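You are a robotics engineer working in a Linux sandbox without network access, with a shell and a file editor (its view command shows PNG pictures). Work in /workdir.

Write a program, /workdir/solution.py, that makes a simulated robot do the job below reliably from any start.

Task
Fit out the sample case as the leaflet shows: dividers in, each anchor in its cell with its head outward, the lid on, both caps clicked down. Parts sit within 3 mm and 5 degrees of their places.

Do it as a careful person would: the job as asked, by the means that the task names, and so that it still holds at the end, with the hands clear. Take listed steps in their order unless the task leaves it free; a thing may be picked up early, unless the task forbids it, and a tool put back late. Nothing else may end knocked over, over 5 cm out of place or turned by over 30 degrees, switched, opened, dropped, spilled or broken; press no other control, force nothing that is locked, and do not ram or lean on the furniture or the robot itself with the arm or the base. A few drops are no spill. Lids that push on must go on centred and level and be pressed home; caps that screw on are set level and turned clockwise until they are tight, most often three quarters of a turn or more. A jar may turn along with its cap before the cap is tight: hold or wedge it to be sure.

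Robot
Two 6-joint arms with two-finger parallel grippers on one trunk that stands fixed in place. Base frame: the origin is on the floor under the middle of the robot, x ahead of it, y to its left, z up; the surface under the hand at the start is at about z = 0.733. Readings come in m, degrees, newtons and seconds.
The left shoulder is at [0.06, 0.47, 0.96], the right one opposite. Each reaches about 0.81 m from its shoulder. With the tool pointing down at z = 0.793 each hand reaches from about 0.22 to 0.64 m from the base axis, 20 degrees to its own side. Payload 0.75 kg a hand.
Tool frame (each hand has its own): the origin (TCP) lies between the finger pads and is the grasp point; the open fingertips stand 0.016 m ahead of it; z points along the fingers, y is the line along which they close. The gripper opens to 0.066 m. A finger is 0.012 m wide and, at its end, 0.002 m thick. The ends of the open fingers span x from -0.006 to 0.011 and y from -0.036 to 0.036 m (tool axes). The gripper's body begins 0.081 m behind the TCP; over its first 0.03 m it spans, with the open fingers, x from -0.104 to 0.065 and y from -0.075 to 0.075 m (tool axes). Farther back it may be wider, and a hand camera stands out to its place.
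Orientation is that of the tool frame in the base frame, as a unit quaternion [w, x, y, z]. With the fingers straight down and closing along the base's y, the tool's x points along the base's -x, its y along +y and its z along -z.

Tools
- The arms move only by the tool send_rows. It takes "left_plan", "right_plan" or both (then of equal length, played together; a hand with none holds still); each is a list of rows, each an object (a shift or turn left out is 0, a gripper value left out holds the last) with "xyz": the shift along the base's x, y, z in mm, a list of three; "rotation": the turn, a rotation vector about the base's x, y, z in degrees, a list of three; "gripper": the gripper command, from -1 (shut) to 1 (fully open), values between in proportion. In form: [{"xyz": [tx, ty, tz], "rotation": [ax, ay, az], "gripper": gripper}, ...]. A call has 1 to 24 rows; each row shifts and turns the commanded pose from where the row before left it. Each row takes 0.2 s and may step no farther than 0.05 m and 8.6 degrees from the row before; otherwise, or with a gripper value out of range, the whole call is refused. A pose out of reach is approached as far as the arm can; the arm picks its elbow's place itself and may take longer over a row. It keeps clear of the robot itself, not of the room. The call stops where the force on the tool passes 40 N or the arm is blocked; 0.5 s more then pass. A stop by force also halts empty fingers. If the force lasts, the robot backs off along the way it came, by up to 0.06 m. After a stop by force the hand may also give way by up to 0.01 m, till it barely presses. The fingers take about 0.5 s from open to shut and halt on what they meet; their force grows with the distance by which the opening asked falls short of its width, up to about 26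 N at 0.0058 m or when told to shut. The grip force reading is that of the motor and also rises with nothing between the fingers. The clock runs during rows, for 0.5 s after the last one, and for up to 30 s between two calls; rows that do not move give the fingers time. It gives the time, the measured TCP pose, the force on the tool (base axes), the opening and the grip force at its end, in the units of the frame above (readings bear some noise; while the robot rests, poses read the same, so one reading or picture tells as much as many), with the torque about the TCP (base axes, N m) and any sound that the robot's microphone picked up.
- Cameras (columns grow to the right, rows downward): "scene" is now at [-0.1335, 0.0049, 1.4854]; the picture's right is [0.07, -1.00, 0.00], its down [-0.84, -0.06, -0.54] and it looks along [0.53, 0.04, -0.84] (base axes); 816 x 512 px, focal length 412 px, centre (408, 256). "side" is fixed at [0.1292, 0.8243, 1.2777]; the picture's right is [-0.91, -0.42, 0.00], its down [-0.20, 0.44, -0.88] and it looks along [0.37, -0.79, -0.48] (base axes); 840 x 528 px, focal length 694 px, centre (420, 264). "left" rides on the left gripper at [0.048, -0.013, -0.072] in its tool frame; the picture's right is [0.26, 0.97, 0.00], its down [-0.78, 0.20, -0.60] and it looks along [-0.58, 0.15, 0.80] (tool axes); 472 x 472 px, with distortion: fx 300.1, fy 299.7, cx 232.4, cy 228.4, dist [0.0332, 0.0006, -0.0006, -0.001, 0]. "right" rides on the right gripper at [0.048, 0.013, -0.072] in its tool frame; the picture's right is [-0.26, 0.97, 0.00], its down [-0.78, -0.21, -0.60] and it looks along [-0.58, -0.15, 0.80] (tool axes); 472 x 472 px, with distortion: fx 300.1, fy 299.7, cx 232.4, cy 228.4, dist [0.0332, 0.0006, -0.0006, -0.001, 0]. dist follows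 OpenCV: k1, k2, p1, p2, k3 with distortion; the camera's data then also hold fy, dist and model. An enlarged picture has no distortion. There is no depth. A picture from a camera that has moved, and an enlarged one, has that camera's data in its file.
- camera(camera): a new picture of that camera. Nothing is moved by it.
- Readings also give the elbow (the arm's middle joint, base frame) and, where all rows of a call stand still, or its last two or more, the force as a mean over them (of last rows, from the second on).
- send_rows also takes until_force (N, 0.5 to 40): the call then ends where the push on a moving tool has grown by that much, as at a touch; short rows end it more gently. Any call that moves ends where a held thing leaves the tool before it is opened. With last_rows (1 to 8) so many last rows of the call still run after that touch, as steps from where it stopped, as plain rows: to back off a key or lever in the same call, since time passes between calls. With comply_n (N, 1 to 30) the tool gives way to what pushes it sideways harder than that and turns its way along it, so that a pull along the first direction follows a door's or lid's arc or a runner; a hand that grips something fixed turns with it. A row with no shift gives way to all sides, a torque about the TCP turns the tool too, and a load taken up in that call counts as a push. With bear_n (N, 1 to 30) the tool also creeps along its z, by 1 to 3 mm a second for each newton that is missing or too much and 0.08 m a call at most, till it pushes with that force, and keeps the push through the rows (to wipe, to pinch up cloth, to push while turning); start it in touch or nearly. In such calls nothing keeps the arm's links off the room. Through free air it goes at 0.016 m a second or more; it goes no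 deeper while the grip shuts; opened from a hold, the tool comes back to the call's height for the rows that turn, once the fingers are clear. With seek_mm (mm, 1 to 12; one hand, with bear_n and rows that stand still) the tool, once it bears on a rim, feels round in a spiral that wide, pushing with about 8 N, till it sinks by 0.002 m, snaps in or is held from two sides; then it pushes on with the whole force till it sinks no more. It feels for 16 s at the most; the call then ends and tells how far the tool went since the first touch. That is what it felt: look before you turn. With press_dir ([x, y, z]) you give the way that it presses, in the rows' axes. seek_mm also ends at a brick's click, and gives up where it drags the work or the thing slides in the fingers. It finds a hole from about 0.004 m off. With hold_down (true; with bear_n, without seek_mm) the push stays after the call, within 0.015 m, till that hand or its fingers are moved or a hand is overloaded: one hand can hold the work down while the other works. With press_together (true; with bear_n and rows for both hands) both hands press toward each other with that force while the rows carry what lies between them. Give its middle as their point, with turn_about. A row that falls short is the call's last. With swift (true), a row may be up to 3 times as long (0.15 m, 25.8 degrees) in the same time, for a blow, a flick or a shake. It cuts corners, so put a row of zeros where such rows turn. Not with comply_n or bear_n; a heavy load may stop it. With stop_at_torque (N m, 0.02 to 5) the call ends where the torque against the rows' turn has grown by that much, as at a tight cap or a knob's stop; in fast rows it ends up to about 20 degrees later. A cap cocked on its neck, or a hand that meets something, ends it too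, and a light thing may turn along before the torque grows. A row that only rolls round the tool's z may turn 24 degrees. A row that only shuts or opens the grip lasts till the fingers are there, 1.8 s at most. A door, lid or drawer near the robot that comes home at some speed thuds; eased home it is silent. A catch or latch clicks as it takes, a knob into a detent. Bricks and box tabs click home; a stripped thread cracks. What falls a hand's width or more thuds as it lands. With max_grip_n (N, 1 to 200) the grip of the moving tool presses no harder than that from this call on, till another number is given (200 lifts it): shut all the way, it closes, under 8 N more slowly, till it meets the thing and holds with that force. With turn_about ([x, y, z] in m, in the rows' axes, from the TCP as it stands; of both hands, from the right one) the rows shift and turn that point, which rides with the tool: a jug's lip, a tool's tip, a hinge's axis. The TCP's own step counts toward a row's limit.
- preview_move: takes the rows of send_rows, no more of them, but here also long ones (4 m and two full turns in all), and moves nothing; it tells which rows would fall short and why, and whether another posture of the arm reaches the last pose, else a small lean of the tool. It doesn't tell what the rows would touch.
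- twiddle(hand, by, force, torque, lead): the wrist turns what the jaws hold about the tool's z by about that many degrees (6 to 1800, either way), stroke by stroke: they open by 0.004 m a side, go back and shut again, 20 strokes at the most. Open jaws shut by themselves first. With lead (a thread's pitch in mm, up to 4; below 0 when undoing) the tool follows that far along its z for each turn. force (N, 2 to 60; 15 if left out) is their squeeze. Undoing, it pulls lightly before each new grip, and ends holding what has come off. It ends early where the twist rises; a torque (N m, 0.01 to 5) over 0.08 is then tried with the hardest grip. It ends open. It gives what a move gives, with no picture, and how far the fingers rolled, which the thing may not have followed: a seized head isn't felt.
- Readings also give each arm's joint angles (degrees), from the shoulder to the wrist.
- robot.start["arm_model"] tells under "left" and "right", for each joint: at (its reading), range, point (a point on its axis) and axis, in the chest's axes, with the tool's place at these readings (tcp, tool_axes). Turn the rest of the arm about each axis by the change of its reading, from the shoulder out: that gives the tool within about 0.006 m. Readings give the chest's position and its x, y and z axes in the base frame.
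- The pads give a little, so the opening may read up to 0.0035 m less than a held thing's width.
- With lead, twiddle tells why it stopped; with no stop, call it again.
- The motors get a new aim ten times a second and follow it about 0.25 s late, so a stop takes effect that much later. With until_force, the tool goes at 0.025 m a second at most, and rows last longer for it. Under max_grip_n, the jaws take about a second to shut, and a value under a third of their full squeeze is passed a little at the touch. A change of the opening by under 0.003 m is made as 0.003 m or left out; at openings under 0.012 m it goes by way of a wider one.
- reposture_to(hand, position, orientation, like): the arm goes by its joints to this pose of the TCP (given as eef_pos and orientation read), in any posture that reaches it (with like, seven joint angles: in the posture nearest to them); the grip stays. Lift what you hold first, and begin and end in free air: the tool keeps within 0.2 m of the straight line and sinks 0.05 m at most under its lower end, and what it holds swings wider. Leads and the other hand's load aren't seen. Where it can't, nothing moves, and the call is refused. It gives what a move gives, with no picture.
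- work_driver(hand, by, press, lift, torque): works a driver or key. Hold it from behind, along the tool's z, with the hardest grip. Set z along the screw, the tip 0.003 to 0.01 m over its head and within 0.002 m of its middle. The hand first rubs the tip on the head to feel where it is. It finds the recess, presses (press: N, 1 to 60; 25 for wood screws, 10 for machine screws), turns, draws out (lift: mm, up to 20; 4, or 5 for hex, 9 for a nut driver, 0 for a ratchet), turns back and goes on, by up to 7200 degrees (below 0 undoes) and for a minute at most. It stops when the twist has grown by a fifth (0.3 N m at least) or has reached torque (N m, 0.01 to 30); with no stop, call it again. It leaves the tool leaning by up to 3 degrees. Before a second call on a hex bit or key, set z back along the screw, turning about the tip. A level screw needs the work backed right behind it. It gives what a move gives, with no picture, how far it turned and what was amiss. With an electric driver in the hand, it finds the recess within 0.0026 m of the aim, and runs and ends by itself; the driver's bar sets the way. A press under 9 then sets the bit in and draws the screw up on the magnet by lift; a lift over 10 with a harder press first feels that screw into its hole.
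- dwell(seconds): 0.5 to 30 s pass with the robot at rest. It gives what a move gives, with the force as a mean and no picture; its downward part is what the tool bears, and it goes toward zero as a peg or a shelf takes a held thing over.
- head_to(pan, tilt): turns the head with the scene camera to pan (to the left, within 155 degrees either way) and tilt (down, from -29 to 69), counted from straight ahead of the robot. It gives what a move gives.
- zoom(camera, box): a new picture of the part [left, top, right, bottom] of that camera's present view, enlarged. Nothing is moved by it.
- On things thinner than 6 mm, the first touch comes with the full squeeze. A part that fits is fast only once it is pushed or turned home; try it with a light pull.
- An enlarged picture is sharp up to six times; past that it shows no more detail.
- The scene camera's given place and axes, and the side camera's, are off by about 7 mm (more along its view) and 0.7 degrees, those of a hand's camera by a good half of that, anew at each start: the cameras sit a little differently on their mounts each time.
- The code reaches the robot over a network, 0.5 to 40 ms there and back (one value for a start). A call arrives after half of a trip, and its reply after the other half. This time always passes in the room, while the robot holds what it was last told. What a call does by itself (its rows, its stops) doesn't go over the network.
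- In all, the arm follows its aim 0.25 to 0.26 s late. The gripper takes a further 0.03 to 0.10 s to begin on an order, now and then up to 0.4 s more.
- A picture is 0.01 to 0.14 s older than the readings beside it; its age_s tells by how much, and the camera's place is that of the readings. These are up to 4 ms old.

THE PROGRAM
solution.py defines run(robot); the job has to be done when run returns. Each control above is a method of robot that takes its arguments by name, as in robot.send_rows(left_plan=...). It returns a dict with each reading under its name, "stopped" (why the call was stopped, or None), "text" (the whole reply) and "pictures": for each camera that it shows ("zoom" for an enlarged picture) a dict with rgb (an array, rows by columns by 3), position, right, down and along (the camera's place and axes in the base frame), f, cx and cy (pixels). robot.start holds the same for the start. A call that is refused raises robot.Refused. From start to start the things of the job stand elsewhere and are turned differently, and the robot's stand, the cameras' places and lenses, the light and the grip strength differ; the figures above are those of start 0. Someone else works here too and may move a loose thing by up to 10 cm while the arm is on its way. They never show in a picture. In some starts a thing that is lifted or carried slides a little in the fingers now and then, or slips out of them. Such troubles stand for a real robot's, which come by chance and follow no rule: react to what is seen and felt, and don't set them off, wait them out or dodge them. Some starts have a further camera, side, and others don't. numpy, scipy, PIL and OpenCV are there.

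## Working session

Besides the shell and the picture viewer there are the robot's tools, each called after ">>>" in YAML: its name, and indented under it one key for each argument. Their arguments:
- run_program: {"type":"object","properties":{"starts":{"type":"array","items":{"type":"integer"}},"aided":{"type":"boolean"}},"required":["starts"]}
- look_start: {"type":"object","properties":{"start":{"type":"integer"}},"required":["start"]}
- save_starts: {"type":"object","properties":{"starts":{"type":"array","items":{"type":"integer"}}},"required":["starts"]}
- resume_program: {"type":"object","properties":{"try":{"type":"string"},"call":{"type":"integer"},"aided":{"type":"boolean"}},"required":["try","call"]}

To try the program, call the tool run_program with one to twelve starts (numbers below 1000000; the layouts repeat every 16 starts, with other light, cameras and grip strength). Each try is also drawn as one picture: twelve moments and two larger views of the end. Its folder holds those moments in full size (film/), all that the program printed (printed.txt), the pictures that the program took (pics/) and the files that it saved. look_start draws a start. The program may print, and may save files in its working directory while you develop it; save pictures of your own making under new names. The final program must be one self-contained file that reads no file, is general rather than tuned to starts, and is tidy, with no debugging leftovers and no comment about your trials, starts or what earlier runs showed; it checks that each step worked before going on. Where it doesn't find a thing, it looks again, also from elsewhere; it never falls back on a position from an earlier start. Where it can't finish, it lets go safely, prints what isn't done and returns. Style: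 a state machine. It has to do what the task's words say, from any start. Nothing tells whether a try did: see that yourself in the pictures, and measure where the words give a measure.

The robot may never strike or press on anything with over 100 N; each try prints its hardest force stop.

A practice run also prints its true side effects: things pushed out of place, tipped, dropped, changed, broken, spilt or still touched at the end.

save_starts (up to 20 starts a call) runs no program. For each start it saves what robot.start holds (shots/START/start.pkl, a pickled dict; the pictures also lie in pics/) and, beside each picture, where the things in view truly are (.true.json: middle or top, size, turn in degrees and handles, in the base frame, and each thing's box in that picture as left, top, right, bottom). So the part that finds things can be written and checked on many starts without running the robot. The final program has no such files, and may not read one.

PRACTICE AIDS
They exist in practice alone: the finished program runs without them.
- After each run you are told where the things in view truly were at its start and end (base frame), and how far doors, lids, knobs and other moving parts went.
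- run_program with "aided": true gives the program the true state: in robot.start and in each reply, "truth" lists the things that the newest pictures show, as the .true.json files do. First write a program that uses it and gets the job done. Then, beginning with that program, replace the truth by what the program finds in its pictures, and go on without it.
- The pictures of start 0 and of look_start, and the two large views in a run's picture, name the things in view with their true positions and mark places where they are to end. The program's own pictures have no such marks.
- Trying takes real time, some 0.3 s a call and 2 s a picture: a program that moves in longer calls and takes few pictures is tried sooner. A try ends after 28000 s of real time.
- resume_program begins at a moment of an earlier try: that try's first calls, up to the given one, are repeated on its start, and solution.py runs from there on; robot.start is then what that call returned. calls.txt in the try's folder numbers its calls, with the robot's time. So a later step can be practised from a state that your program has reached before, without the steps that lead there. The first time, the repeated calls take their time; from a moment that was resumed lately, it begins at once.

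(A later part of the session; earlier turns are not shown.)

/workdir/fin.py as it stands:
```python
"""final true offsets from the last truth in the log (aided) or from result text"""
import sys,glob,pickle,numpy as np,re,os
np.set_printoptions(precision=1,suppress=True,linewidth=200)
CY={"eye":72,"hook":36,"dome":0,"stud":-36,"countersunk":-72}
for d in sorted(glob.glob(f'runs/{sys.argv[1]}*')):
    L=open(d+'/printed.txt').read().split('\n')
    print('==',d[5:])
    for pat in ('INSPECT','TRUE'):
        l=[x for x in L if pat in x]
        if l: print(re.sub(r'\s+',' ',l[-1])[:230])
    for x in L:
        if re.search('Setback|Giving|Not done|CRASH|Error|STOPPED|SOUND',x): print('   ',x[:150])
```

>>> run_program:
  starts: [313,324,325,326,327,328,329,330,331,332,334,338]
  aided: true

```text
start 313: the program ran to its end; ended at 1649 s after 1155 calls; force stops 0; side effects: none; picture: runs/069_start313/film.png
truly, at the start (base frame, m): wooden sample case middle [0.464, 0.019, 0.753], turned -87.0 degrees; red cross divider middle [0.295, -0.313, 0.752], turned -91.0 degrees; white long divider middle [0.321, -0.313, 0.752], turned -91.0 degrees; white long divider middle [0.347, -0.314, 0.752], turned -91.0 degrees; white long divider middle [0.373, -0.314, 0.752], turned -91.0 degrees; white long divider middle [0.399, -0.314, 0.752], turned -91.0 degrees; gold countersunk anchor middle [0.588, 0.348, 0.738], turned 99.0 degrees; gold stud anchor middle [0.342, 0.225, 0.738], turned 96.0 degrees; gold dome anchor middle [0.655, 0.364, 0.739], turned -95.0 degrees; gold hook anchor middle [0.416, 0.243, 0.739], turned 97.0 degrees; gold eye anchor middle [0.339, 0.366, 0.739], turned 91.0 degrees; silver countersunk anchor middle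 [0.229, 0.305, 0.738], turned -90.0 degrees; silver stud anchor middle [0.6, 0.221, 0.738], turned 114.0 degrees; silver dome anchor middle [0.291, 0.202, 0.739], turned -81.0 degrees; silver hook anchor middle [0.472, 0.228, 0.739], turned -85.0 degrees; silver eye anchor middle [0.518, 0.294, 0.739], turned 97.0 degrees
truly, at the end (base frame, m): wooden sample case middle [0.339, 0.024, 0.753], turned -87.0 degrees; red cross divider middle [0.339, 0.024, 0.749], turned -176.0 degrees; white long divider middle [0.284, 0.02, 0.749], turned -87.0 degrees; white long divider middle [0.32, 0.023, 0.749], turned -87.0 degrees; white long divider middle [0.356, 0.025, 0.749], turned -87.0 degrees; white long divider middle [0.392, 0.027, 0.749], turned -87.0 degrees; gold countersunk anchor middle [0.263, 0.074, 0.744], turned 53.0 degrees; gold stud anchor middle [0.299, 0.076, 0.745], turned 87.0 degrees; gold dome anchor middle [0.335, 0.078, 0.745], turned 10.0 degrees; gold hook anchor middle [0.372, 0.081, 0.745], turned 3.0 degrees; gold eye anchor middle [0.407, 0.084, 0.746], turned 102.0 degrees; silver countersunk anchor middle [0.271, -0.036, 0.744], turned -2.0 degrees; silver stud anchor middle [0.307, -0.034, 0.745], turned -3.0 degrees; silver dome anchor middle [0.342, -0.031, 0.745], turned -92.0 degrees; silver hook anchor middle [0.377, -0.029, 0.745], turned -177.0 degrees; silver eye anchor middle [0.414, -0.027, 0.746], turned -87.0 degrees

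start 324: the program ran to its end; ended at 1757 s after 1181 calls; force stops 0; side effects: none; picture: runs/069_start324/film.png
truly, at the start (base frame, m): wooden sample case middle [0.548, -0.027, 0.746], turned 100.0 degrees; red cross divider middle [0.389, -0.324, 0.745], turned -96.0 degrees; white long divider middle [0.415, -0.327, 0.745], turned -96.0 degrees; white long divider middle [0.441, -0.33, 0.745], turned -96.0 degrees; white long divider middle [0.467, -0.332, 0.745], turned -96.0 degrees; white long divider middle [0.493, -0.335, 0.745], turned -96.0 degrees; gold countersunk anchor middle [0.573, 0.355, 0.731], turned 80.0 degrees; gold stud anchor middle [0.47, 0.222, 0.731], turned 98.0 degrees; gold dome anchor middle [0.739, 0.365, 0.731], turned -124.0 degrees; gold hook anchor middle [0.523, 0.196, 0.732], turned 90.0 degrees; gold eye anchor middle [0.352, 0.313, 0.732], turned 88.0 degrees; silver countersunk anchor middle [0.448, 0.385, 0.731], turned -98.0 degrees; silver stud anchor middle [0.666, 0.197, 0.731], turned 95.0 degrees; silver dome anchor middle [0.377, 0.14, 0.731], turned -85.0 degrees; silver hook anchor middle [0.588, 0.203, 0.732], turned -103.0 degrees; silver eye anchor middle [0.5, 0.374, 0.732], turned 90.0 degrees
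truly, at the end (base frame, m): wooden sample case middle [0.369, 0.029, 0.746], turned 90.0 degrees; red cross divider middle [0.369, 0.029, 0.742], turned 180.0 degrees; white long divider middle [0.315, 0.03, 0.742], turned -90.0 degrees; white long divider middle [0.352, 0.029, 0.742], turned -90.0 degrees; white long divider middle [0.388, 0.029, 0.742], turned -90.0 degrees; white long divider middle [0.424, 0.029, 0.742], turned -90.0 degrees; gold countersunk anchor middle [0.441, -0.026, 0.737], turned -114.0 degrees; gold stud anchor middle [0.404, -0.025, 0.738], turned -91.0 degrees; gold dome anchor middle [0.37, -0.025, 0.738], turned -173.0 degrees; gold hook anchor middle [0.334, -0.026, 0.738], turned 180.0 degrees; gold eye anchor middle [0.298, -0.026, 0.739], turned -97.0 degrees; silver countersunk anchor middle [0.441, 0.084, 0.737], turned 44.0 degrees; silver stud anchor middle [0.405, 0.085, 0.738], turned 173.0 degrees; silver dome anchor middle [0.369, 0.085, 0.738], turned 86.0 degrees; silver hook anchor middle [0.334, 0.084, 0.738], turned 0.0 degrees; silver eye anchor middle [0.296, 0.085, 0.739], turned 27.0 degrees

start 325: the program ran to its end; ended at 1602 s after 1137 calls; force stops 0; side effects: none; picture: runs/069_start325/film.png
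truly, at the start (base frame, m): wooden sample case middle [0.495, 0.01, 0.758], turned -89.0 degrees; red cross divider middle [0.309, -0.305, 0.757], turned -87.0 degrees; white long divider middle [0.335, -0.304, 0.757], turned -87.0 degrees; white long divider middle [0.361, -0.303, 0.757], turned -87.0 degrees; white long divider middle [0.387, -0.301, 0.757], turned -87.0 degrees; white long divider middle [0.413, -0.3, 0.757], turned -87.0 degrees; gold countersunk anchor middle [0.537, 0.35, 0.743], turned 99.0 degrees; gold stud anchor middle [0.402, 0.216, 0.743], turned 81.0 degrees; gold dome anchor middle [0.587, 0.365, 0.743], turned -90.0 degrees; gold hook anchor middle [0.475, 0.229, 0.744], turned 89.0 degrees; gold eye anchor middle [0.33, 0.405, 0.744], turned 89.0 degrees; silver countersunk anchor middle [0.419, 0.413, 0.743], turned -92.0 degrees; silver stud anchor middle [0.581, 0.219, 0.743], turned 98.0 degrees; silver dome anchor middle [0.347, 0.147, 0.743], turned -87.0 degrees; silver hook anchor middle [0.527, 0.234, 0.744], turned -90.0 degrees; silver eye anchor middle [0.47, 0.364, 0.744], turned 87.0 degrees
truly, at the end (base frame, m): wooden sample case middle [0.349, 0.039, 0.758], turned -89.0 degrees; red cross divider middle [0.349, 0.038, 0.754], turned 1.0 degrees; white long divider middle [0.295, 0.038, 0.754], turned -89.0 degrees; white long divider middle [0.331, 0.038, 0.754], turned -89.0 degrees; white long divider middle [0.367, 0.038, 0.754], turned -89.0 degrees; white long divider middle [0.403, 0.039, 0.754], turned -89.0 degrees; gold countersunk anchor middle [0.277, 0.093, 0.749], turned 90.0 degrees; gold stud anchor middle [0.312, 0.093, 0.75], turned 88.0 degrees; gold dome anchor middle [0.348, 0.094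, 0.75], turned 90.0 degrees; gold hook anchor middle [0.385, 0.095, 0.75], turned 1.0 degrees; gold eye anchor middle [0.42, 0.095, 0.751], turned 128.0 degrees; silver countersunk anchor middle [0.278, -0.018, 0.749], turned -89.0 degrees; silver stud anchor middle [0.313, -0.017, 0.75], turned -6.0 degrees; silver dome anchor middle [0.35, -0.017, 0.75], turned -100.0 degrees; silver hook anchor middle [0.385, -0.017, 0.75], turned -180.0 degrees; silver eye anchor middle [0.422, -0.016, 0.751], turned -110.0 degrees

start 326: the program ran to its end; ended at 1589 s after 1103 calls; force stops 0; side effects: none; picture: runs/069_start326/film.png
truly, at the start (base frame, m): wooden sample case middle [0.502, -0.013, 0.752], turned -74.0 degrees; red cross divider middle [0.308, -0.343, 0.751], turned -86.0 degrees; white long divider middle [0.334, -0.341, 0.751], turned -86.0 degrees; white long divider middle [0.36, -0.339, 0.751], turned -86.0 degrees; white long divider middle [0.386, -0.337, 0.751], turned -86.0 degrees; white long divider middle [0.411, -0.336, 0.751], turned -86.0 degrees; gold countersunk anchor middle [0.463, 0.366, 0.737], turned 100.0 degrees; gold stud anchor middle [0.351, 0.204, 0.737], turned 68.0 degrees; gold dome anchor middle [0.59, 0.309, 0.737], turned -84.0 degrees; gold hook anchor middle [0.421, 0.209, 0.738], turned 97.0 degrees; gold eye anchor middle [0.26, 0.315, 0.738], turned 99.0 degrees; silver countersunk anchor middle [0.329, 0.358, 0.737], turned -82.0 degrees; silver stud anchor middle [0.549, 0.211, 0.737], turned 95.0 degrees; silver dome anchor middle [0.277, 0.191, 0.737], turned -87.0 degrees; silver hook anchor middle [0.478, 0.239, 0.738], turned -75.0 degrees; silver eye anchor middle [0.387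, 0.33, 0.738], turned 88.0 degrees
truly, at the end (base frame, m): wooden sample case middle [0.349, 0.024, 0.752], turned -85.0 degrees; red cross divider middle [0.349, 0.024, 0.748], turned 5.0 degrees; white long divider middle [0.295, 0.019, 0.748], turned -85.0 degrees; white long divider middle [0.331, 0.023, 0.748], turned -85.0 degrees; white long divider middle [0.367, 0.026, 0.748], turned -85.0 degrees; white long divider middle [0.403, 0.029, 0.748], turned -85.0 degrees; gold countersunk anchor middle [0.273, 0.072, 0.743], turned 170.0 degrees; gold stud anchor middle [0.305, 0.074, 0.744], turned 31.0 degrees; gold dome anchor middle [0.341, 0.077, 0.743], turned 98.0 degrees; gold hook anchor middle [0.379, 0.083, 0.744], turned 7.0 degrees; gold eye anchor middle [0.416, 0.087, 0.745], turned 166.0 degrees; silver countersunk anchor middle [0.283, -0.036, 0.743], turned -101.0 degrees; silver stud anchor middle [0.317, -0.034, 0.744], turned -48.0 degrees; silver dome anchor middle [0.354, -0.031, 0.744], turned -115.0 degrees; silver hook anchor middle [0.39, -0.028, 0.744], turned -175.0 degrees; silver eye anchor middle [0.426, -0.025, 0.745], turned -78.0 degrees

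start 327: the program ran to its end; ended at 1727 s after 1223 calls; force stops 0; side effects: none; picture: runs/069_start327/film.png
truly, at the start (base frame, m): wooden sample case middle [0.551, -0.008, 0.751], turned 84.0 degrees; red cross divider middle [0.251, -0.327, 0.75], turned -100.0 degrees; white long divider middle [0.276, -0.332, 0.75], turned -100.0 degrees; white long divider middle [0.302, -0.337, 0.75], turned -100.0 degrees; white long divider middle [0.327, -0.341, 0.75], turned -100.0 degrees; white long divider middle [0.353, -0.346, 0.75], turned -100.0 degrees; gold countersunk anchor middle [0.556, 0.351, 0.736], turned 73.0 degrees; gold stud anchor middle [0.403, 0.199, 0.736], turned 84.0 degrees; gold dome anchor middle [0.672, 0.346, 0.737], turned -112.0 degrees; gold hook anchor middle [0.458, 0.212, 0.737], turned 86.0 degrees; gold eye anchor middle [0.33, 0.272, 0.737], turned 107.0 degrees; silver countersunk anchor middle [0.434, 0.336, 0.736], turned -113.0 degrees; silver stud anchor middle [0.644, 0.21, 0.736], turned 63.0 degrees; silver dome anchor middle [0.326, 0.153, 0.737], turned -73.0 degrees; silver hook anchor middle [0.568, 0.205, 0.737], turned -86.0 degrees; silver eye anchor middle [0.497, 0.359, 0.737], turned 80.0 degrees
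truly, at the end (base frame, m): wooden sample case middle [0.349, 0.036, 0.751], turned 96.0 degrees; red cross divider middle [0.349, 0.036, 0.747], turned 6.0 degrees; white long divider middle [0.296, 0.03, 0.747], turned 96.0 degrees; white long divider middle [0.332, 0.034, 0.747], turned -84.0 degrees; white long divider middle [0.368, 0.038, 0.747], turned -84.0 degrees; white long divider middle [0.404, 0.042, 0.747], turned -84.0 degrees; gold countersunk anchor middle [0.426, -0.011, 0.742], turned -62.0 degrees; gold stud anchor middle [0.393, -0.014, 0.743], turned -159.0 degrees; gold dome anchor middle [0.355, -0.018, 0.743], turned -166.0 degrees; gold hook anchor middle [0.32, -0.022, 0.743], turned -174.0 degrees; gold eye anchor middle [0.283, -0.026, 0.744], turned -35.0 degrees; silver countersunk anchor middle [0.415, 0.1, 0.742], turned 97.0 degrees; silver stud anchor middle [0.379, 0.094, 0.743], turned -180.0 degrees; silver dome anchor middle [0.342, 0.092, 0.743], turned 38.0 degrees; silver hook anchor middle [0.308, 0.087, 0.743], turned 7.0 degrees; silver eye anchor middle [0.272, 0.083, 0.744], turned 77.0 degrees

start 328: the program ran to its end; ended at 1567 s after 1113 calls; force stops 0; side effects: none; picture: runs/069_start328/film.png
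truly, at the start (base frame, m): wooden sample case middle [0.515, 0.044, 0.751], turned -102.0 degrees; red cross divider middle [0.281, -0.273, 0.75], turned -92.0 degrees; white long divider middle [0.307, -0.274, 0.75], turned -92.0 degrees; white long divider middle [0.333, -0.275, 0.75], turned -92.0 degrees; white long divider middle [0.359, -0.276, 0.75], turned -92.0 degrees; white long divider middle [0.385, -0.277, 0.75], turned -92.0 degrees; gold countersunk anchor middle [0.483, 0.467, 0.736], turned 77.0 degrees; gold stud anchor middle [0.356, 0.262, 0.736], turned 82.0 degrees; gold dome anchor middle [0.567, 0.452, 0.736], turned -105.0 degrees; gold hook anchor middle [0.406, 0.3, 0.737], turned 89.0 degrees; gold eye anchor middle [0.317, 0.439, 0.737], turned 93.0 degrees; silver countersunk anchor middle [0.374, 0.473, 0.736], turned -86.0 degrees; silver stud anchor middle [0.594, 0.284, 0.736], turned 80.0 degrees; silver dome anchor middle [0.306, 0.299, 0.736], turned -90.0 degrees; silver hook anchor middle [0.501, 0.309, 0.737], turned -74.0 degrees; silver eye anchor middle [0.421, 0.431, 0.737], turned 91.0 degrees
truly, at the end (base frame, m): wooden sample case middle [0.353, 0.036, 0.751], turned -92.0 degrees; red cross divider middle [0.353, 0.036, 0.747], turned -2.0 degrees; white long divider middle [0.299, 0.037, 0.747], turned -92.0 degrees; white long divider middle [0.335, 0.037, 0.747], turned -92.0 degrees; white long divider middle [0.371, 0.035, 0.747], turned -92.0 degrees; white long divider middle [0.407, 0.034, 0.747], turned -92.0 degrees; gold countersunk anchor middle [0.283, 0.094, 0.742], turned 115.0 degrees; gold stud anchor middle [0.318, 0.091, 0.743], turned 82.0 degrees; gold dome anchor middle [0.353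, 0.09, 0.743], turned 89.0 degrees; gold hook anchor middle [0.391, 0.09, 0.743], turned -2.0 degrees; gold eye anchor middle [0.426, 0.089, 0.744], turned 84.0 degrees; silver countersunk anchor middle [0.28, -0.019, 0.742], turned -91.0 degrees; silver stud anchor middle [0.315, -0.019, 0.743], turned -92.0 degrees; silver dome anchor middle [0.351, -0.02, 0.743], turned -89.0 degrees; silver hook anchor middle [0.388, -0.021, 0.743], turned 179.0 degrees; silver eye anchor middle [0.423, -0.022, 0.744], turned -92.0 degrees

start 329: the program ran to its end; ended at 1765 s after 1273 calls; force stops 0; side effects: none; picture: runs/069_start329/film.png
truly, at the start (base frame, m): wooden sample case middle [0.464, 0.019, 0.755], turned -87.0 degrees; red cross divider middle [0.295, -0.313, 0.753], turned -91.0 degrees; white long divider middle [0.321, -0.313, 0.753], turned -91.0 degrees; white long divider middle [0.347, -0.314, 0.753], turned -91.0 degrees; white long divider middle [0.373, -0.314, 0.753], turned -91.0 degrees; white long divider middle [0.399, -0.314, 0.753], turned -91.0 degrees; gold countersunk anchor middle [0.588, 0.348, 0.739], turned 99.0 degrees; gold stud anchor middle [0.342, 0.225, 0.74], turned 96.0 degrees; gold dome anchor middle [0.655, 0.364, 0.74], turned -95.0 degrees; gold hook anchor middle [0.416, 0.243, 0.741], turned 97.0 degrees; gold eye anchor middle [0.339, 0.366, 0.741], turned 91.0 degrees; silver countersunk anchor middle [0.229, 0.305, 0.739], turned -90.0 degrees; silver stud anchor middle [0.6, 0.221, 0.74], turned 114.0 degrees; silver dome anchor middle [0.291, 0.202, 0.74], turned -81.0 degrees; silver hook anchor middle [0.472, 0.228, 0.741], turned -85.0 degrees; silver eye anchor middle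 [0.518, 0.294, 0.741], turned 97.0 degrees
truly, at the end (base frame, m): wooden sample case middle [0.355, 0.015, 0.755], turned -86.0 degrees; red cross divider middle [0.355, 0.015, 0.75], turned -176.0 degrees; white long divider middle [0.3, 0.012, 0.75], turned -86.0 degrees; white long divider middle [0.336, 0.014, 0.75], turned -86.0 degrees; white long divider middle [0.372, 0.016, 0.75], turned -86.0 degrees; white long divider middle [0.409, 0.018, 0.75], turned -86.0 degrees; gold countersunk anchor middle [0.28, 0.066, 0.746], turned 93.0 degrees; gold stud anchor middle [0.315, 0.068, 0.746], turned 74.0 degrees; gold dome anchor middle [0.353, 0.069, 0.746], turned 8.0 degrees; gold hook anchor middle [0.388, 0.074, 0.747], turned 3.0 degrees; gold eye anchor middle [0.424, 0.076, 0.747], turned 148.0 degrees; silver countersunk anchor middle [0.287, -0.044, 0.746], turned -2.0 degrees; silver stud anchor middle [0.321, -0.041, 0.746], turned -2.0 degrees; silver dome anchor middle [0.357, -0.04, 0.746], turned -29.0 degrees; silver hook anchor middle [0.393, -0.037, 0.747], turned -177.0 degrees; silver eye anchor middle [0.43, -0.035, 0.747], turned -86.0 degrees

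start 330: the program ran to its end; ended at 1514 s after 1104 calls; force stops 0; side effects: none; picture: runs/069_start330/film.png
truly, at the start (base frame, m): wooden sample case middle [0.477, 0.011, 0.755], turned -97.0 degrees; red cross divider middle [0.252, -0.318, 0.753], turned -84.0 degrees; white long divider middle [0.278, -0.315, 0.753], turned -84.0 degrees; white long divider middle [0.304, -0.312, 0.753], turned -84.0 degrees; white long divider middle [0.329, -0.309, 0.753], turned -84.0 degrees; white long divider middle [0.355, -0.307, 0.753], turned -84.0 degrees; gold countersunk anchor middle [0.552, 0.37, 0.739], turned 97.0 degrees; gold stud anchor middle [0.297, 0.148, 0.74], turned 72.0 degrees; gold dome anchor middle [0.696, 0.27, 0.74], turned -76.0 degrees; gold hook anchor middle [0.47, 0.243, 0.741], turned 97.0 degrees; gold eye anchor middle [0.345, 0.419, 0.741], turned 80.0 degrees; silver countersunk anchor middle [0.444, 0.4, 0.739], turned -86.0 degrees; silver stud anchor middle [0.614, 0.208, 0.74], turned 62.0 degrees; silver dome anchor middle [0.332, 0.269, 0.74], turned -99.0 degrees; silver hook anchor middle [0.55, 0.207, 0.741], turned -98.0 degrees; silver eye anchor middle [0.494, 0.37, 0.741], turned 83.0 degrees
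truly, at the end (base frame, m): wooden sample case middle [0.345, 0.034, 0.755], turned -86.0 degrees; red cross divider middle [0.345, 0.034, 0.75], turned 4.0 degrees; white long divider middle [0.291, 0.03, 0.75], turned -86.0 degrees; white long divider middle [0.327, 0.033, 0.75], turned -86.0 degrees; white long divider middle [0.363, 0.034, 0.75], turned -86.0 degrees; white long divider middle [0.399, 0.038, 0.75], turned -86.0 degrees; gold countersunk anchor middle [0.27, 0.084, 0.746], turned 141.0 degrees; gold stud anchor middle [0.305, 0.086, 0.746], turned 97.0 degrees; gold dome anchor middle [0.341, 0.089, 0.747], turned 13.0 degrees; gold hook anchor middle [0.376, 0.092, 0.747], turned 4.0 degrees; gold eye anchor middle [0.413, 0.094, 0.747], turned 130.0 degrees; silver countersunk anchor middle [0.278, -0.027, 0.745], turned -86.0 degrees; silver stud anchor middle [0.313, -0.024, 0.746], turned -3.0 degrees; silver dome anchor middle [0.349, -0.022, 0.747], turned -85.0 degrees; silver hook anchor middle [0.383, -0.02, 0.747], turned -176.0 degrees; silver eye anchor middle [0.421, -0.017, 0.747], turned -124.0 degrees

start 331: the program ran to its end; ended at 1542 s after 1091 calls; force stops 0; side effects: none; picture: runs/069_start331/film.png
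truly, at the start (base frame, m): wooden sample case middle [0.547, -0.031, 0.753], turned -91.0 degrees; red cross divider middle [0.345, -0.312, 0.752], turned -93.0 degrees; white long divider middle [0.371, -0.313, 0.752], turned -93.0 degrees; white long divider middle [0.397, -0.314, 0.752], turned -93.0 degrees; white long divider middle [0.423, -0.315, 0.752], turned -93.0 degrees; white long divider middle [0.449, -0.317, 0.752], turned -93.0 degrees; gold countersunk anchor middle [0.617, 0.301, 0.738], turned 89.0 degrees; gold stud anchor middle [0.479, 0.179, 0.738], turned 88.0 degrees; gold dome anchor middle [0.716, 0.284, 0.738], turned -96.0 degrees; gold hook anchor middle [0.547, 0.181, 0.739], turned 79.0 degrees; gold eye anchor middle [0.395, 0.332, 0.739], turned 88.0 degrees; silver countersunk anchor middle [0.477, 0.316, 0.738], turned -97.0 degrees; silver stud anchor middle [0.66, 0.188, 0.738], turned 97.0 degrees; silver dome anchor middle [0.403, 0.133, 0.738], turned -104.0 degrees; silver hook anchor middle [0.599, 0.173, 0.739], turned -93.0 degrees; silver eye anchor middle [0.552, 0.312, 0.739], turned 103.0 degrees
truly, at the end (base frame, m): wooden sample case middle [0.376, 0.037, 0.753], turned -90.0 degrees; red cross divider middle [0.376, 0.037, 0.749], turned 180.0 degrees; white long divider middle [0.321, 0.037, 0.749], turned -90.0 degrees; white long divider middle [0.358, 0.037, 0.749], turned -90.0 degrees; white long divider middle [0.394, 0.037, 0.749], turned -90.0 degrees; white long divider middle [0.43, 0.037, 0.749], turned -90.0 degrees; gold countersunk anchor middle [0.305, 0.093, 0.744], turned 146.0 degrees; gold stud anchor middle [0.34, 0.092, 0.745], turned 89.0 degrees; gold dome anchor middle [0.376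, 0.092, 0.745], turned 6.0 degrees; gold hook anchor middle [0.411, 0.093, 0.745], turned 0.0 degrees; gold eye anchor middle [0.449, 0.093, 0.746], turned 149.0 degrees; silver countersunk anchor middle [0.304, -0.018, 0.744], turned -90.0 degrees; silver stud anchor middle [0.338, -0.019, 0.745], turned -5.0 degrees; silver dome anchor middle [0.376, -0.018, 0.745], turned -121.0 degrees; silver hook anchor middle [0.411, -0.019, 0.745], turned 179.0 degrees; silver eye anchor middle [0.448, -0.019, 0.746], turned -108.0 degrees

start 332: the program ran to its end; ended at 1549 s after 1102 calls; force stops 1, the hardest at 40 N; side effects: none; picture: runs/069_start332/film.png
truly, at the start (base frame, m): wooden sample case middle [0.446, -0.032, 0.747], turned -92.0 degrees; red cross divider middle [0.282, -0.378, 0.745], turned -90.0 degrees; white long divider middle [0.308, -0.378, 0.745], turned -90.0 degrees; white long divider middle [0.334, -0.377, 0.745], turned -90.0 degrees; white long divider middle [0.36, -0.377, 0.745], turned -90.0 degrees; white long divider middle [0.386, -0.377, 0.745], turned -90.0 degrees; gold countersunk anchor middle [0.478, 0.313, 0.731], turned 92.0 degrees; gold stud anchor middle [0.319, 0.189, 0.732], turned 97.0 degrees; gold dome anchor middle [0.534, 0.353, 0.732], turned -102.0 degrees; gold hook anchor middle [0.392, 0.178, 0.733], turned 75.0 degrees; gold eye anchor middle [0.298, 0.319, 0.733], turned 99.0 degrees; silver countersunk anchor middle [0.377, 0.337, 0.731], turned -83.0 degrees; silver stud anchor middle [0.544, 0.231, 0.732], turned 94.0 degrees; silver dome anchor middle [0.251, 0.121, 0.732], turned -89.0 degrees; silver hook anchor middle [0.498, 0.196, 0.733], turned -86.0 degrees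; silver eye anchor middle [0.423, 0.314, 0.733], turned 92.0 degrees
truly, at the end (base frame, m): wooden sample case middle [0.347, 0.025, 0.747], turned -81.0 degrees; red cross divider middle [0.347, 0.024, 0.742], turned 8.0 degrees; white long divider middle [0.293, 0.017, 0.742], turned -81.0 degrees; white long divider middle [0.329, 0.021, 0.742], turned -81.0 degrees; white long divider middle [0.365, 0.027, 0.742], turned -81.0 degrees; white long divider middle [0.4, 0.032, 0.742], turned -81.0 degrees; gold countersunk anchor middle [0.269, 0.068, 0.738], turned 154.0 degrees; gold stud anchor middle [0.303, 0.073, 0.738], turned 101.0 degrees; gold dome anchor middle [0.339, 0.079, 0.738], turned 68.0 degrees; gold hook anchor middle [0.375, 0.086, 0.739], turned 9.0 degrees; gold eye anchor middle [0.41, 0.09, 0.739], turned 126.0 degrees; silver countersunk anchor middle [0.285, -0.041, 0.737], turned -81.0 degrees; silver stud anchor middle [0.321, -0.037, 0.738], turned -82.0 degrees; silver dome anchor middle [0.356, -0.03, 0.738], turned -84.0 degrees; silver hook anchor middle [0.391, -0.025, 0.739], turned -171.0 degrees; silver eye anchor middle [0.427, -0.019, 0.739], turned -81.0 degrees

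start 334: the program ran to its end; ended at 1496 s after 1060 calls; force stops 0; side effects: none; picture: runs/069_start334/film.png
truly, at the start (base frame, m): wooden sample case middle [0.452, 0.015, 0.758], turned -94.0 degrees; red cross divider middle [0.27, -0.268, 0.757], turned -91.0 degrees; white long divider middle [0.296, -0.268, 0.757], turned -91.0 degrees; white long divider middle [0.322, -0.268, 0.757], turned -91.0 degrees; white long divider middle [0.348, -0.269, 0.757], turned -91.0 degrees; white long divider middle [0.374, -0.269, 0.757], turned -91.0 degrees; gold countersunk anchor middle [0.52, 0.416, 0.743], turned 81.0 degrees; gold stud anchor middle [0.372, 0.239, 0.743], turned 90.0 degrees; gold dome anchor middle [0.605, 0.364, 0.744], turned -126.0 degrees; gold hook anchor middle [0.445, 0.233, 0.744], turned 76.0 degrees; gold eye anchor middle [0.313, 0.277, 0.744], turned 105.0 degrees; silver countersunk anchor middle [0.374, 0.384, 0.743], turned -93.0 degrees; silver stud anchor middle [0.617, 0.124, 0.743], turned 90.0 degrees; silver dome anchor middle [0.287, 0.124, 0.744], turned -106.0 degrees; silver hook anchor middle [0.516, 0.295, 0.744], turned -75.0 degrees; silver eye anchor middle [0.44, 0.39, 0.744], turned 92.0 degrees
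truly, at the end (base frame, m): wooden sample case middle [0.355, 0.015, 0.758], turned -83.0 degrees; red cross divider middle [0.355, 0.015, 0.754], turned -173.0 degrees; white long divider middle [0.301, 0.008, 0.754], turned -83.0 degrees; white long divider middle [0.337, 0.012, 0.754], turned -83.0 degrees; white long divider middle [0.372, 0.016, 0.754], turned -83.0 degrees; white long divider middle [0.408, 0.021, 0.754], turned -83.0 degrees; gold countersunk anchor middle [0.277, 0.062, 0.749], turned 138.0 degrees; gold stud anchor middle [0.313, 0.064, 0.75], turned 139.0 degrees; gold dome anchor middle [0.349, 0.069, 0.75], turned 137.0 degrees; gold hook anchor middle [0.385, 0.074, 0.75], turned 7.0 degrees; gold eye anchor middle [0.421, 0.079, 0.751], turned 154.0 degrees; silver countersunk anchor middle [0.29, -0.05, 0.749], turned -83.0 degrees; silver stud anchor middle [0.325, -0.045, 0.75], turned 1.0 degrees; silver dome anchor middle [0.362, -0.041, 0.75], turned -82.0 degrees; silver hook anchor middle [0.398, -0.036, 0.75], turned -173.0 degrees; silver eye anchor middle [0.434, -0.032, 0.751], turned -128.0 degrees

start 338: the program ran to its end; ended at 1764 s after 1229 calls; force stops 0; side effects: none; picture: runs/069_start338/film.png
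truly, at the start (base frame, m): wooden sample case middle [0.572, -0.122, 0.751], turned 11.0 degrees; red cross divider middle [0.324, -0.388, 0.75], turned -104.0 degrees; white long divider middle [0.349, -0.394, 0.75], turned -104.0 degrees; white long divider middle [0.374, -0.4, 0.75], turned -104.0 degrees; white long divider middle [0.4, -0.407, 0.75], turned -104.0 degrees; white long divider middle [0.425, -0.413, 0.75], turned -104.0 degrees; gold countersunk anchor middle [0.71, 0.149, 0.736], turned 82.0 degrees; gold stud anchor middle [0.467, 0.099, 0.736], turned 77.0 degrees; gold dome anchor middle [0.622, 0.296, 0.737], turned -80.0 degrees; gold hook anchor middle [0.537, 0.13, 0.737], turned 73.0 degrees; gold eye anchor middle [0.38, 0.29, 0.737], turned 79.0 degrees; silver countersunk anchor middle [0.476, 0.295, 0.736], turned -95.0 degrees; silver stud anchor middle [0.651, 0.12, 0.736], turned 91.0 degrees; silver dome anchor middle [0.394, 0.144, 0.737], turned -107.0 degrees; silver hook anchor middle [0.602, 0.132, 0.737], turned -97.0 degrees; silver eye anchor middle [0.53, 0.279, 0.737], turned 68.0 degrees
truly, at the end (base frame, m): wooden sample case middle [0.373, 0.036, 0.751], turned 91.0 degrees; red cross divider middle [0.373, 0.037, 0.747], turned 1.0 degrees; white long divider middle [0.319, 0.035, 0.747], turned -89.0 degrees; white long divider middle [0.355, 0.036, 0.747], turned -89.0 degrees; white long divider middle [0.39, 0.037, 0.747], turned -89.0 degrees; white long divider middle [0.427, 0.038, 0.747], turned -89.0 degrees; gold countersunk anchor middle [0.445, -0.018, 0.742], turned -4.0 degrees; gold stud anchor middle [0.411, -0.018, 0.743], turned -141.0 degrees; gold dome anchor middle [0.374, -0.018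, 0.743], turned -99.0 degrees; gold hook anchor middle [0.338, -0.019, 0.743], turned -179.0 degrees; gold eye anchor middle [0.303, -0.021, 0.744], turned -88.0 degrees; silver countersunk anchor middle [0.444, 0.093, 0.742], turned 91.0 degrees; silver stud anchor middle [0.408, 0.092, 0.743], turned 176.0 degrees; silver dome anchor middle [0.372, 0.092, 0.743], turned 86.0 degrees; silver hook anchor middle [0.336, 0.09, 0.743], turned 1.0 degrees; silver eye anchor middle [0.301, 0.09, 0.744], turned 148.0 degrees
```

```bash
cd /workdir && ./py fin.py 069 | grep -v SOUND | grep -v INSPECT | cut -c1-150 | uniq -c
```

```text
      1 == 069_start313
      1 1154 1637 TRUE x [-1.3 -0.2 1.4 1.5 1.6 -0.2 -0.1 -0.4 0.8 0.9] y [-1. -0.1 -1.2 -1.2 -1.3 0.2 -0.8 0.1 1. 1. ]
      1     Setback: the silver countersunk anchor has been mistaken.
      1 == 069_start324
      1 1180 1744 TRUE x [ 0. 0. 1.5 1.5 0.5 1. 0. 0.5 0.5 -0.5] y [-1. -1. -1. 1. 0. 1. -1. 0. 0. 0.]
      1 == 069_start325
      1 1136 1590 TRUE x [ 0.3 -0.3 0.5 0.9 0.3 1.2 1.6 0.5 -0.1 0.3] y [-0. 1. -0. -0.1 1. 0. -1. 0. -1. 0. ]
      1     Setback: the gold hook anchor has rolled on.
      1 == 069_start326
      1 1102 1575 TRUE x [-1.9 -1.1 2. 1.9 1.1 0.5 0.4 -0.2 -0.5 -1.5] y [ 0.2 -1. -3.4 -3.5 0.5 0.4 0.3 0.2 -0.9 1. ]
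      1     Not done: gold dome anchor (off its place), gold stud anchor (off its place).
      1 == 069_start327
      1 1222 1714 TRUE x [ 0.3 0.4 1.2 1.2 0.7 -0.2 0. 0.9 -0.9 1.3] y [ 0.1 -1.1 -0.3 -2.5 0.3 -0.3 -0.6 1.1 0.1 -0.3]
      1 == 069_start328
      1 1112 1554 TRUE x [-0.5 -0.3 1.5 1.8 -0. 0.5 0.7 0.6 0.8 2. ] y [-0.9 0.1 -1.9 -0.9 0. -0. 1. -0. -0.1 1. ]
      1 == 069_start329
      1 1272 1751 TRUE x [-1. -1.5 1.5 -0.2 -0.6 0.1 -0.5 -0.5 -2. -1.4] y [ 1.1 1. 1.8 -0.2 0.7 -0.7 -1.7 -1.8 -1.8 0.1]
      1 == 069_start330
      1 1103 1502 TRUE x [-0.1 -0.7 0.4 0.8 0.4 1.2 1.5 0.7 0.2 0.7] y [ 0. -1. -0.2 -0.3 0.7 0.3 -1.9 0.1 0. 0.9]
      1 == 069_start331
      1 1090 1528 TRUE x [-1. -1. 0.5 0.5 -0.5 1. 1. -0.5 0.5 -0.5] y [ 1. -1. 0. 0. 1. 0. -1. 0. -2. 0.]
      1 == 069_start332
      1 1101 1537 TRUE x [ 0.7 -0.8 0.9 1.2 0.8 1. 1.3 0.3 1.7 -0. ] y [ 0.4 1.2 0.5 0.1 1.7 0.1 -0.4 0.3 0.6 0.4]
      1      550  748    STOPPED stopped in row 2 (left hand): the force on the tool passed its limit at 40 N (the readings are from after the stop); the comm
      1     Setback: the left arm stopped: stopped in row 2 (left hand): the force on the tool passed its limit at 40 N (the readings are from after the stop)
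      1 == 069_start334
      1 1059 1482 TRUE x [-0.4 0.1 1.2 1.7 -0.7 1.3 0.9 1. 0.4 1.1] y [ 1.3 1. 0.6 0.3 0.3 0.7 0.5 0.1 -1.1 -0.4]
      1 == 069_start338
      1 1228 1752 TRUE x [-0.7 0.6 1.5 0.8 0.3 0.2 -0.4 0.5 -0.1 0.3] y [-1. -0. -0.1 -1.1 1. -1. 0.1 0. 0. 0. ]
```

```bash
cd /workdir && cat build.sh && ls src && wc -l src/* && ls runs | tail -15 && cat fin.py
```

```text
#!/bin/bash
cd /workdir; cat src/[0-9]*.py > core.py
if [ "$1" = dev ]; then shift; cat core.py dev.py "$@" > solution.py; elif [ "$1" = final ]; then cp core.py solution.py; fi
10_head.py
20_models.py
30_vision.py
40_overview.py
50_chain.py
60_arm.py
70_parts.py
80_bench.py
85_plans.py
88_work.py
90_job.py
   151 src/10_head.py
   218 src/20_models.py
   313 src/30_vision.py
   113 src/40_overview.py
   131 src/50_chain.py
   284 src/60_arm.py
   285 src/70_parts.py
   363 src/80_bench.py
   303 src/85_plans.py
   260 src/88_work.py
   266 src/90_job.py
  2687 total
068_start321
068_start322
068_start323
069_start313
069_start324
069_start325
069_start326
069_start327
069_start328
069_start329
069_start330
069_start331
069_start332
069_start334
069_start338
"""final true offsets from the last truth in the log (aided) or from result text"""
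import sys,glob,pickle,numpy as np,re,os
np.set_printoptions(precision=1,suppress=True,linewidth=200)
CY={"eye":72,"hook":36,"dome":0,"stud":-36,"countersunk":-72}
for d in sorted(glob.glob(f'runs/{sys.argv[1]}*')):
    L=open(d+'/printed.txt').read().split('\n')
    print('==',d[5:])
    for pat in ('INSPECT','TRUE'):
        l=[x for x in L if pat in x]
        if l: print(re.sub(r'\s+',' ',l[-1])[:230])
    for x in L:
        if re.search('Setback|Giving|Not done|CRASH|Error|STOPPED|SOUND',x): print('   ',x[:150])
```

```bash
cd /workdir && grep -nE "SEAT|INSPECT|TRUE|Setback|Not done|SURVEY|SLIDE|CLICKED|RESULT|LAID|ROLLED|SOUND" runs/069_start326/printed.txt | sed 's/  */ /g' | cut -c1-230 | tail -70
```

```text
3: 30 14 SURVEY missing [] case [506. -7.] 106 False -74.0
36: 87 153 SURVEY missing [] case [506. -7.] -74 True -74.0
58: 113 200 LAID gold hook anchor [ -0.2 3.1 4.4 -29.3 -2.4 0.9]
76: 134 228 LAID gold stud anchor [-0.1 0.5 0. -0. 0. -0. ]
95: 156 259 LAID silver dome anchor [-0.1 -0.6 0. -0. 0. -0. ]
114: 181 299 LAID second cap [ 0.4 0.1 0. -0. 0. 0. ]
116: 192 308 SURVEY missing [] case [506. -7.] -74 True -74.0
117: 192 308 SLIDE left [-114. -71. 34.] 11 [(506.0, -7.0, -74), (353.0, 30.0, -84)]
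141: 241 359 SURVEY missing [] case [352. 30.] -84 True -85.0
142: 241 359 SEAT cross divider right [-0. 0.] roll -0
170: 282 405 SEATED cross divider [ 0.3 -0.3 -0. -0. -0.3 0. ] true [0. 0. 0.5] roll 0
171: 282 405 SEAT long divider 1 right [ 0. -1.] roll -1
205: 331 464 SEATED long divider 1 [ 0. 0.1 -0. 0. -0.1 0. ] true [-0.7 -0.1 0.5] roll -0
206: 331 464 SEAT long divider 2 right [ 0. -1.] roll -1
230: 366 503 SEATED long divider 2 [-0.4 -0.1 0. -0.4 0.2 -0. ] true [-0.6 -0. 0.5] roll -1
231: 366 503 SEAT long divider 3 right [ 0. -1.] roll -1
258: 404 547 SEATED long divider 3 [-0. 0.5 -0. -0. -0.1 0. ] true [-0.4 0.1 0.5] roll -0
259: 404 547 SEAT long divider 4 right [20. -0.] roll -0
296: 459 605 SEATED long divider 4 [ 0.4 0.3 -0. 0.4 0.1 0. ] true [-0.3 0.2 0.5] roll -0
297: 459 605 SEAT gold eye anchor left [14. 0.] roll -1
327: 504 663 SEATED gold eye anchor [ 0.3 0.6 0. 0.3 0.1 -0. ] true [-0.9 0.1 0.9] roll -2
328: 504 663 SEAT gold hook anchor left [ 5. -6.] roll -84
351: 539 708 SEATED gold hook anchor [ 0.1 1. 0. 0.1 0.8 -0. ] true [-0.1 -0.1 0.7] roll -90
352: 539 708 SEAT gold dome anchor left [4. 0.] roll 0
372: 572 756 SEATED gold dome anchor [1.4 3.4 0. 1.4 5.4 0. ] true [ 1.6 3.7 -0.2] roll 0
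373: 572 756 SEAT gold stud anchor left [4. 0.] roll 0
393: 603 798 SEATED gold stud anchor [ 1.3 -2.6 -0. 1.4 -4.7 -0. ] true [ 0.8 -4.4 -0.1] roll 0
394: 603 798 SEAT gold countersunk anchor left [3. 0.] roll 0
418: 638 840 SEATED gold countersunk anchor [-0.1 0.4 0. -0.1 0.4 0. ] true [0.1 0.6 0.4] roll 0
419: 638 840 SEAT silver eye anchor left [-22. 0.] roll 0
448: 684 905 SEATED silver eye anchor [ 0.4 -1.8 0. 0.4 -4.5 -0. ] true [ 0.2 -3.5 0.9] roll 6
470: 713 961 LAID silver hook anchor [-0.2 -0.7 -0.9 1.1 -0.4 0.3]
471: 713 961 SEAT silver hook anchor left [ -2. -36.] roll -54
495: 755 1034 SEATED silver hook anchor [-0.1 -2. 0. -0.2 -5.1 -0. ] true [ 0. -3.7 0.7] roll -88
496: 755 1034 SEAT silver dome anchor left [13. 0.] roll -0
515: 785 1075 SEATED silver dome anchor [0.3 2.9 0. 0.3 5.1 0. ] true [0.1 4.2 0.8] roll -0
516: 785 1075 SEAT silver stud anchor left [4. 0.] roll 0
538: 820 1129 SEATED silver stud anchor [-0.2 -0.1 -0. -0.2 -0.4 -0. ] true [-0.5 -0.9 -0.1] roll -0
539: 820 1129 SEAT silver countersunk anchor left [-3. 0.] roll 0
563: 857 1179 SEATED silver countersunk anchor [-0.6 0.2 -0. -0.6 0.6 -0. ] true [-1.5 1. 0.4] roll -0
566: 862 1186 INSPECT x [-0.2 -0.1 -1.4 -1.4 0.2 0.3 0.1 0.1 -0.1 -0.6] y [ 0.7 1.2 4.9 -4.1 0.2 0.3 0.8 4.3 -1. 0.4] not seated ['lid', 'first cap', 'second cap']
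567: 862 1186 TRUE x [-0.8 0. 1.7 1.9 0.1 0.5 0.5 0.1 -0.5 -1.5] y [ 1.1 0.9 4.7 -3.5 0.6 0.4 1.3 4.2 -0.9 1. ]
580: 886 1223 ROLLED gold dome anchor left 3.5 [-1.4 4.9] [ 1.7 4.7 -0.2] -> [-1.3 -0.6] [ 1.3 -0.3 -0.2]
592: 909 1253 ROLLED gold stud anchor left 3.5 [-1.3 -4.2] [ 1.9 -3.5 -0.1] -> [-1.3 0.4] [ 1.2 0.6 -0.1]
605: 934 1298 ROLLED silver dome anchor right 3.5 [0. 4.2] [ 0.1 4.2 -0.2] -> [ 0.3 -0.4] [-0.2 0.2 -0.2]
609: 941 1317 INSPECT x [-0.2 -0.2 -1.5 -1.5 0.1 0.3 0.2 0.2 -0. -0.5] y [ 0.8 1.1 -0.6 0.3 0.1 0.2 0.4 -0.4 -1. 0.4] not seated ['lid', 'first cap', 'second cap']
610: 941 1317 TRUE x [-0.8 0. 1.3 1.2 0.1 0.5 0.4 -0.2 -0.5 -1.5] y [ 1.1 0.9 -0.3 0.6 0.6 0.4 0.3 0.2 -0.9 1. ]
611: 941 1317 SEAT lid right [18. -0.] roll -0
636: 974 1372 SEATED lid [ 0.2 -0.6 0. 0.2 0.2 -0. ] true None roll 0
640: 981 1387 INSPECT x [-0.2 -0.1 -1.6 -1.5 0.3 0. -0. 0.3 -0.2 -0.8] y [ 0.7 1. -0.7 0.3 0.1 0.1 0.3 -0.5 -1.1 0.3] not seated ['first cap', 'second cap'] [ 0.2 -0.6 0. 0.2 0.2 -0. ]
641: 981 1387 TRUE x [-0.8 0. 1.3 1.2 0.1 0.5 0.4 -0.2 -0.5 -1.5] y [ 1.1 0.9 -0.3 0.6 0.6 0.4 0.3 0.2 -0.9 1. ]
642: 981 1387 SEAT first cap left [-24. 0.] roll -0
668:1016 1440 SEATED first cap [-0.5 0.7 0. -0.5 0.7 0. ] true None roll 0
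676:1031 1471 SOUND heard: snap
680:1035 1473 CLICKED first cap left None [-0.2 0.3 0. -0.2 0.3 0. ]
681:1035 1473 SEAT second cap right [-0. -0.] roll 0
713:1078 1534 SEATED second cap [-0.5 0.1 -0. -0.5 0.1 -0. ] true None roll 0
721:1092 1560 SOUND heard: snap
725:1096 1562 CLICKED second cap right None [ 0. -0.1 -0. 0. -0.1 -0. ]
729:1102 1575 INSPECT x [ 0.2 0. -1.9 -2.1 -0.3 -0.1 -0.1 0.4 -0.2 -0.9] y [ 0.9 -0.3 -2.9 -3.1 0.3 0.1 0.2 -0.1 -1.1 0.5] not seated [] [ 0.3 -0.1 0. 0.3 -0.3 -0. ] [0. 0.5 0. 0. 0.5 0. ] [ 0.1 -0.1 -0. 0.1 -0.1 -0. ]
730:1102 1575 TRUE x [-1.9 -1.1 2. 1.9 1.1 0.5 0.4 -0.2 -0.5 -1.5] y [ 0.2 -1. -3.4 -3.5 0.5 0.4 0.3 0.2 -0.9 1. ]
732:Not done: gold dome anchor (off its place), gold stud anchor (off its place).
733:1103 1589 RESULT undone []
```

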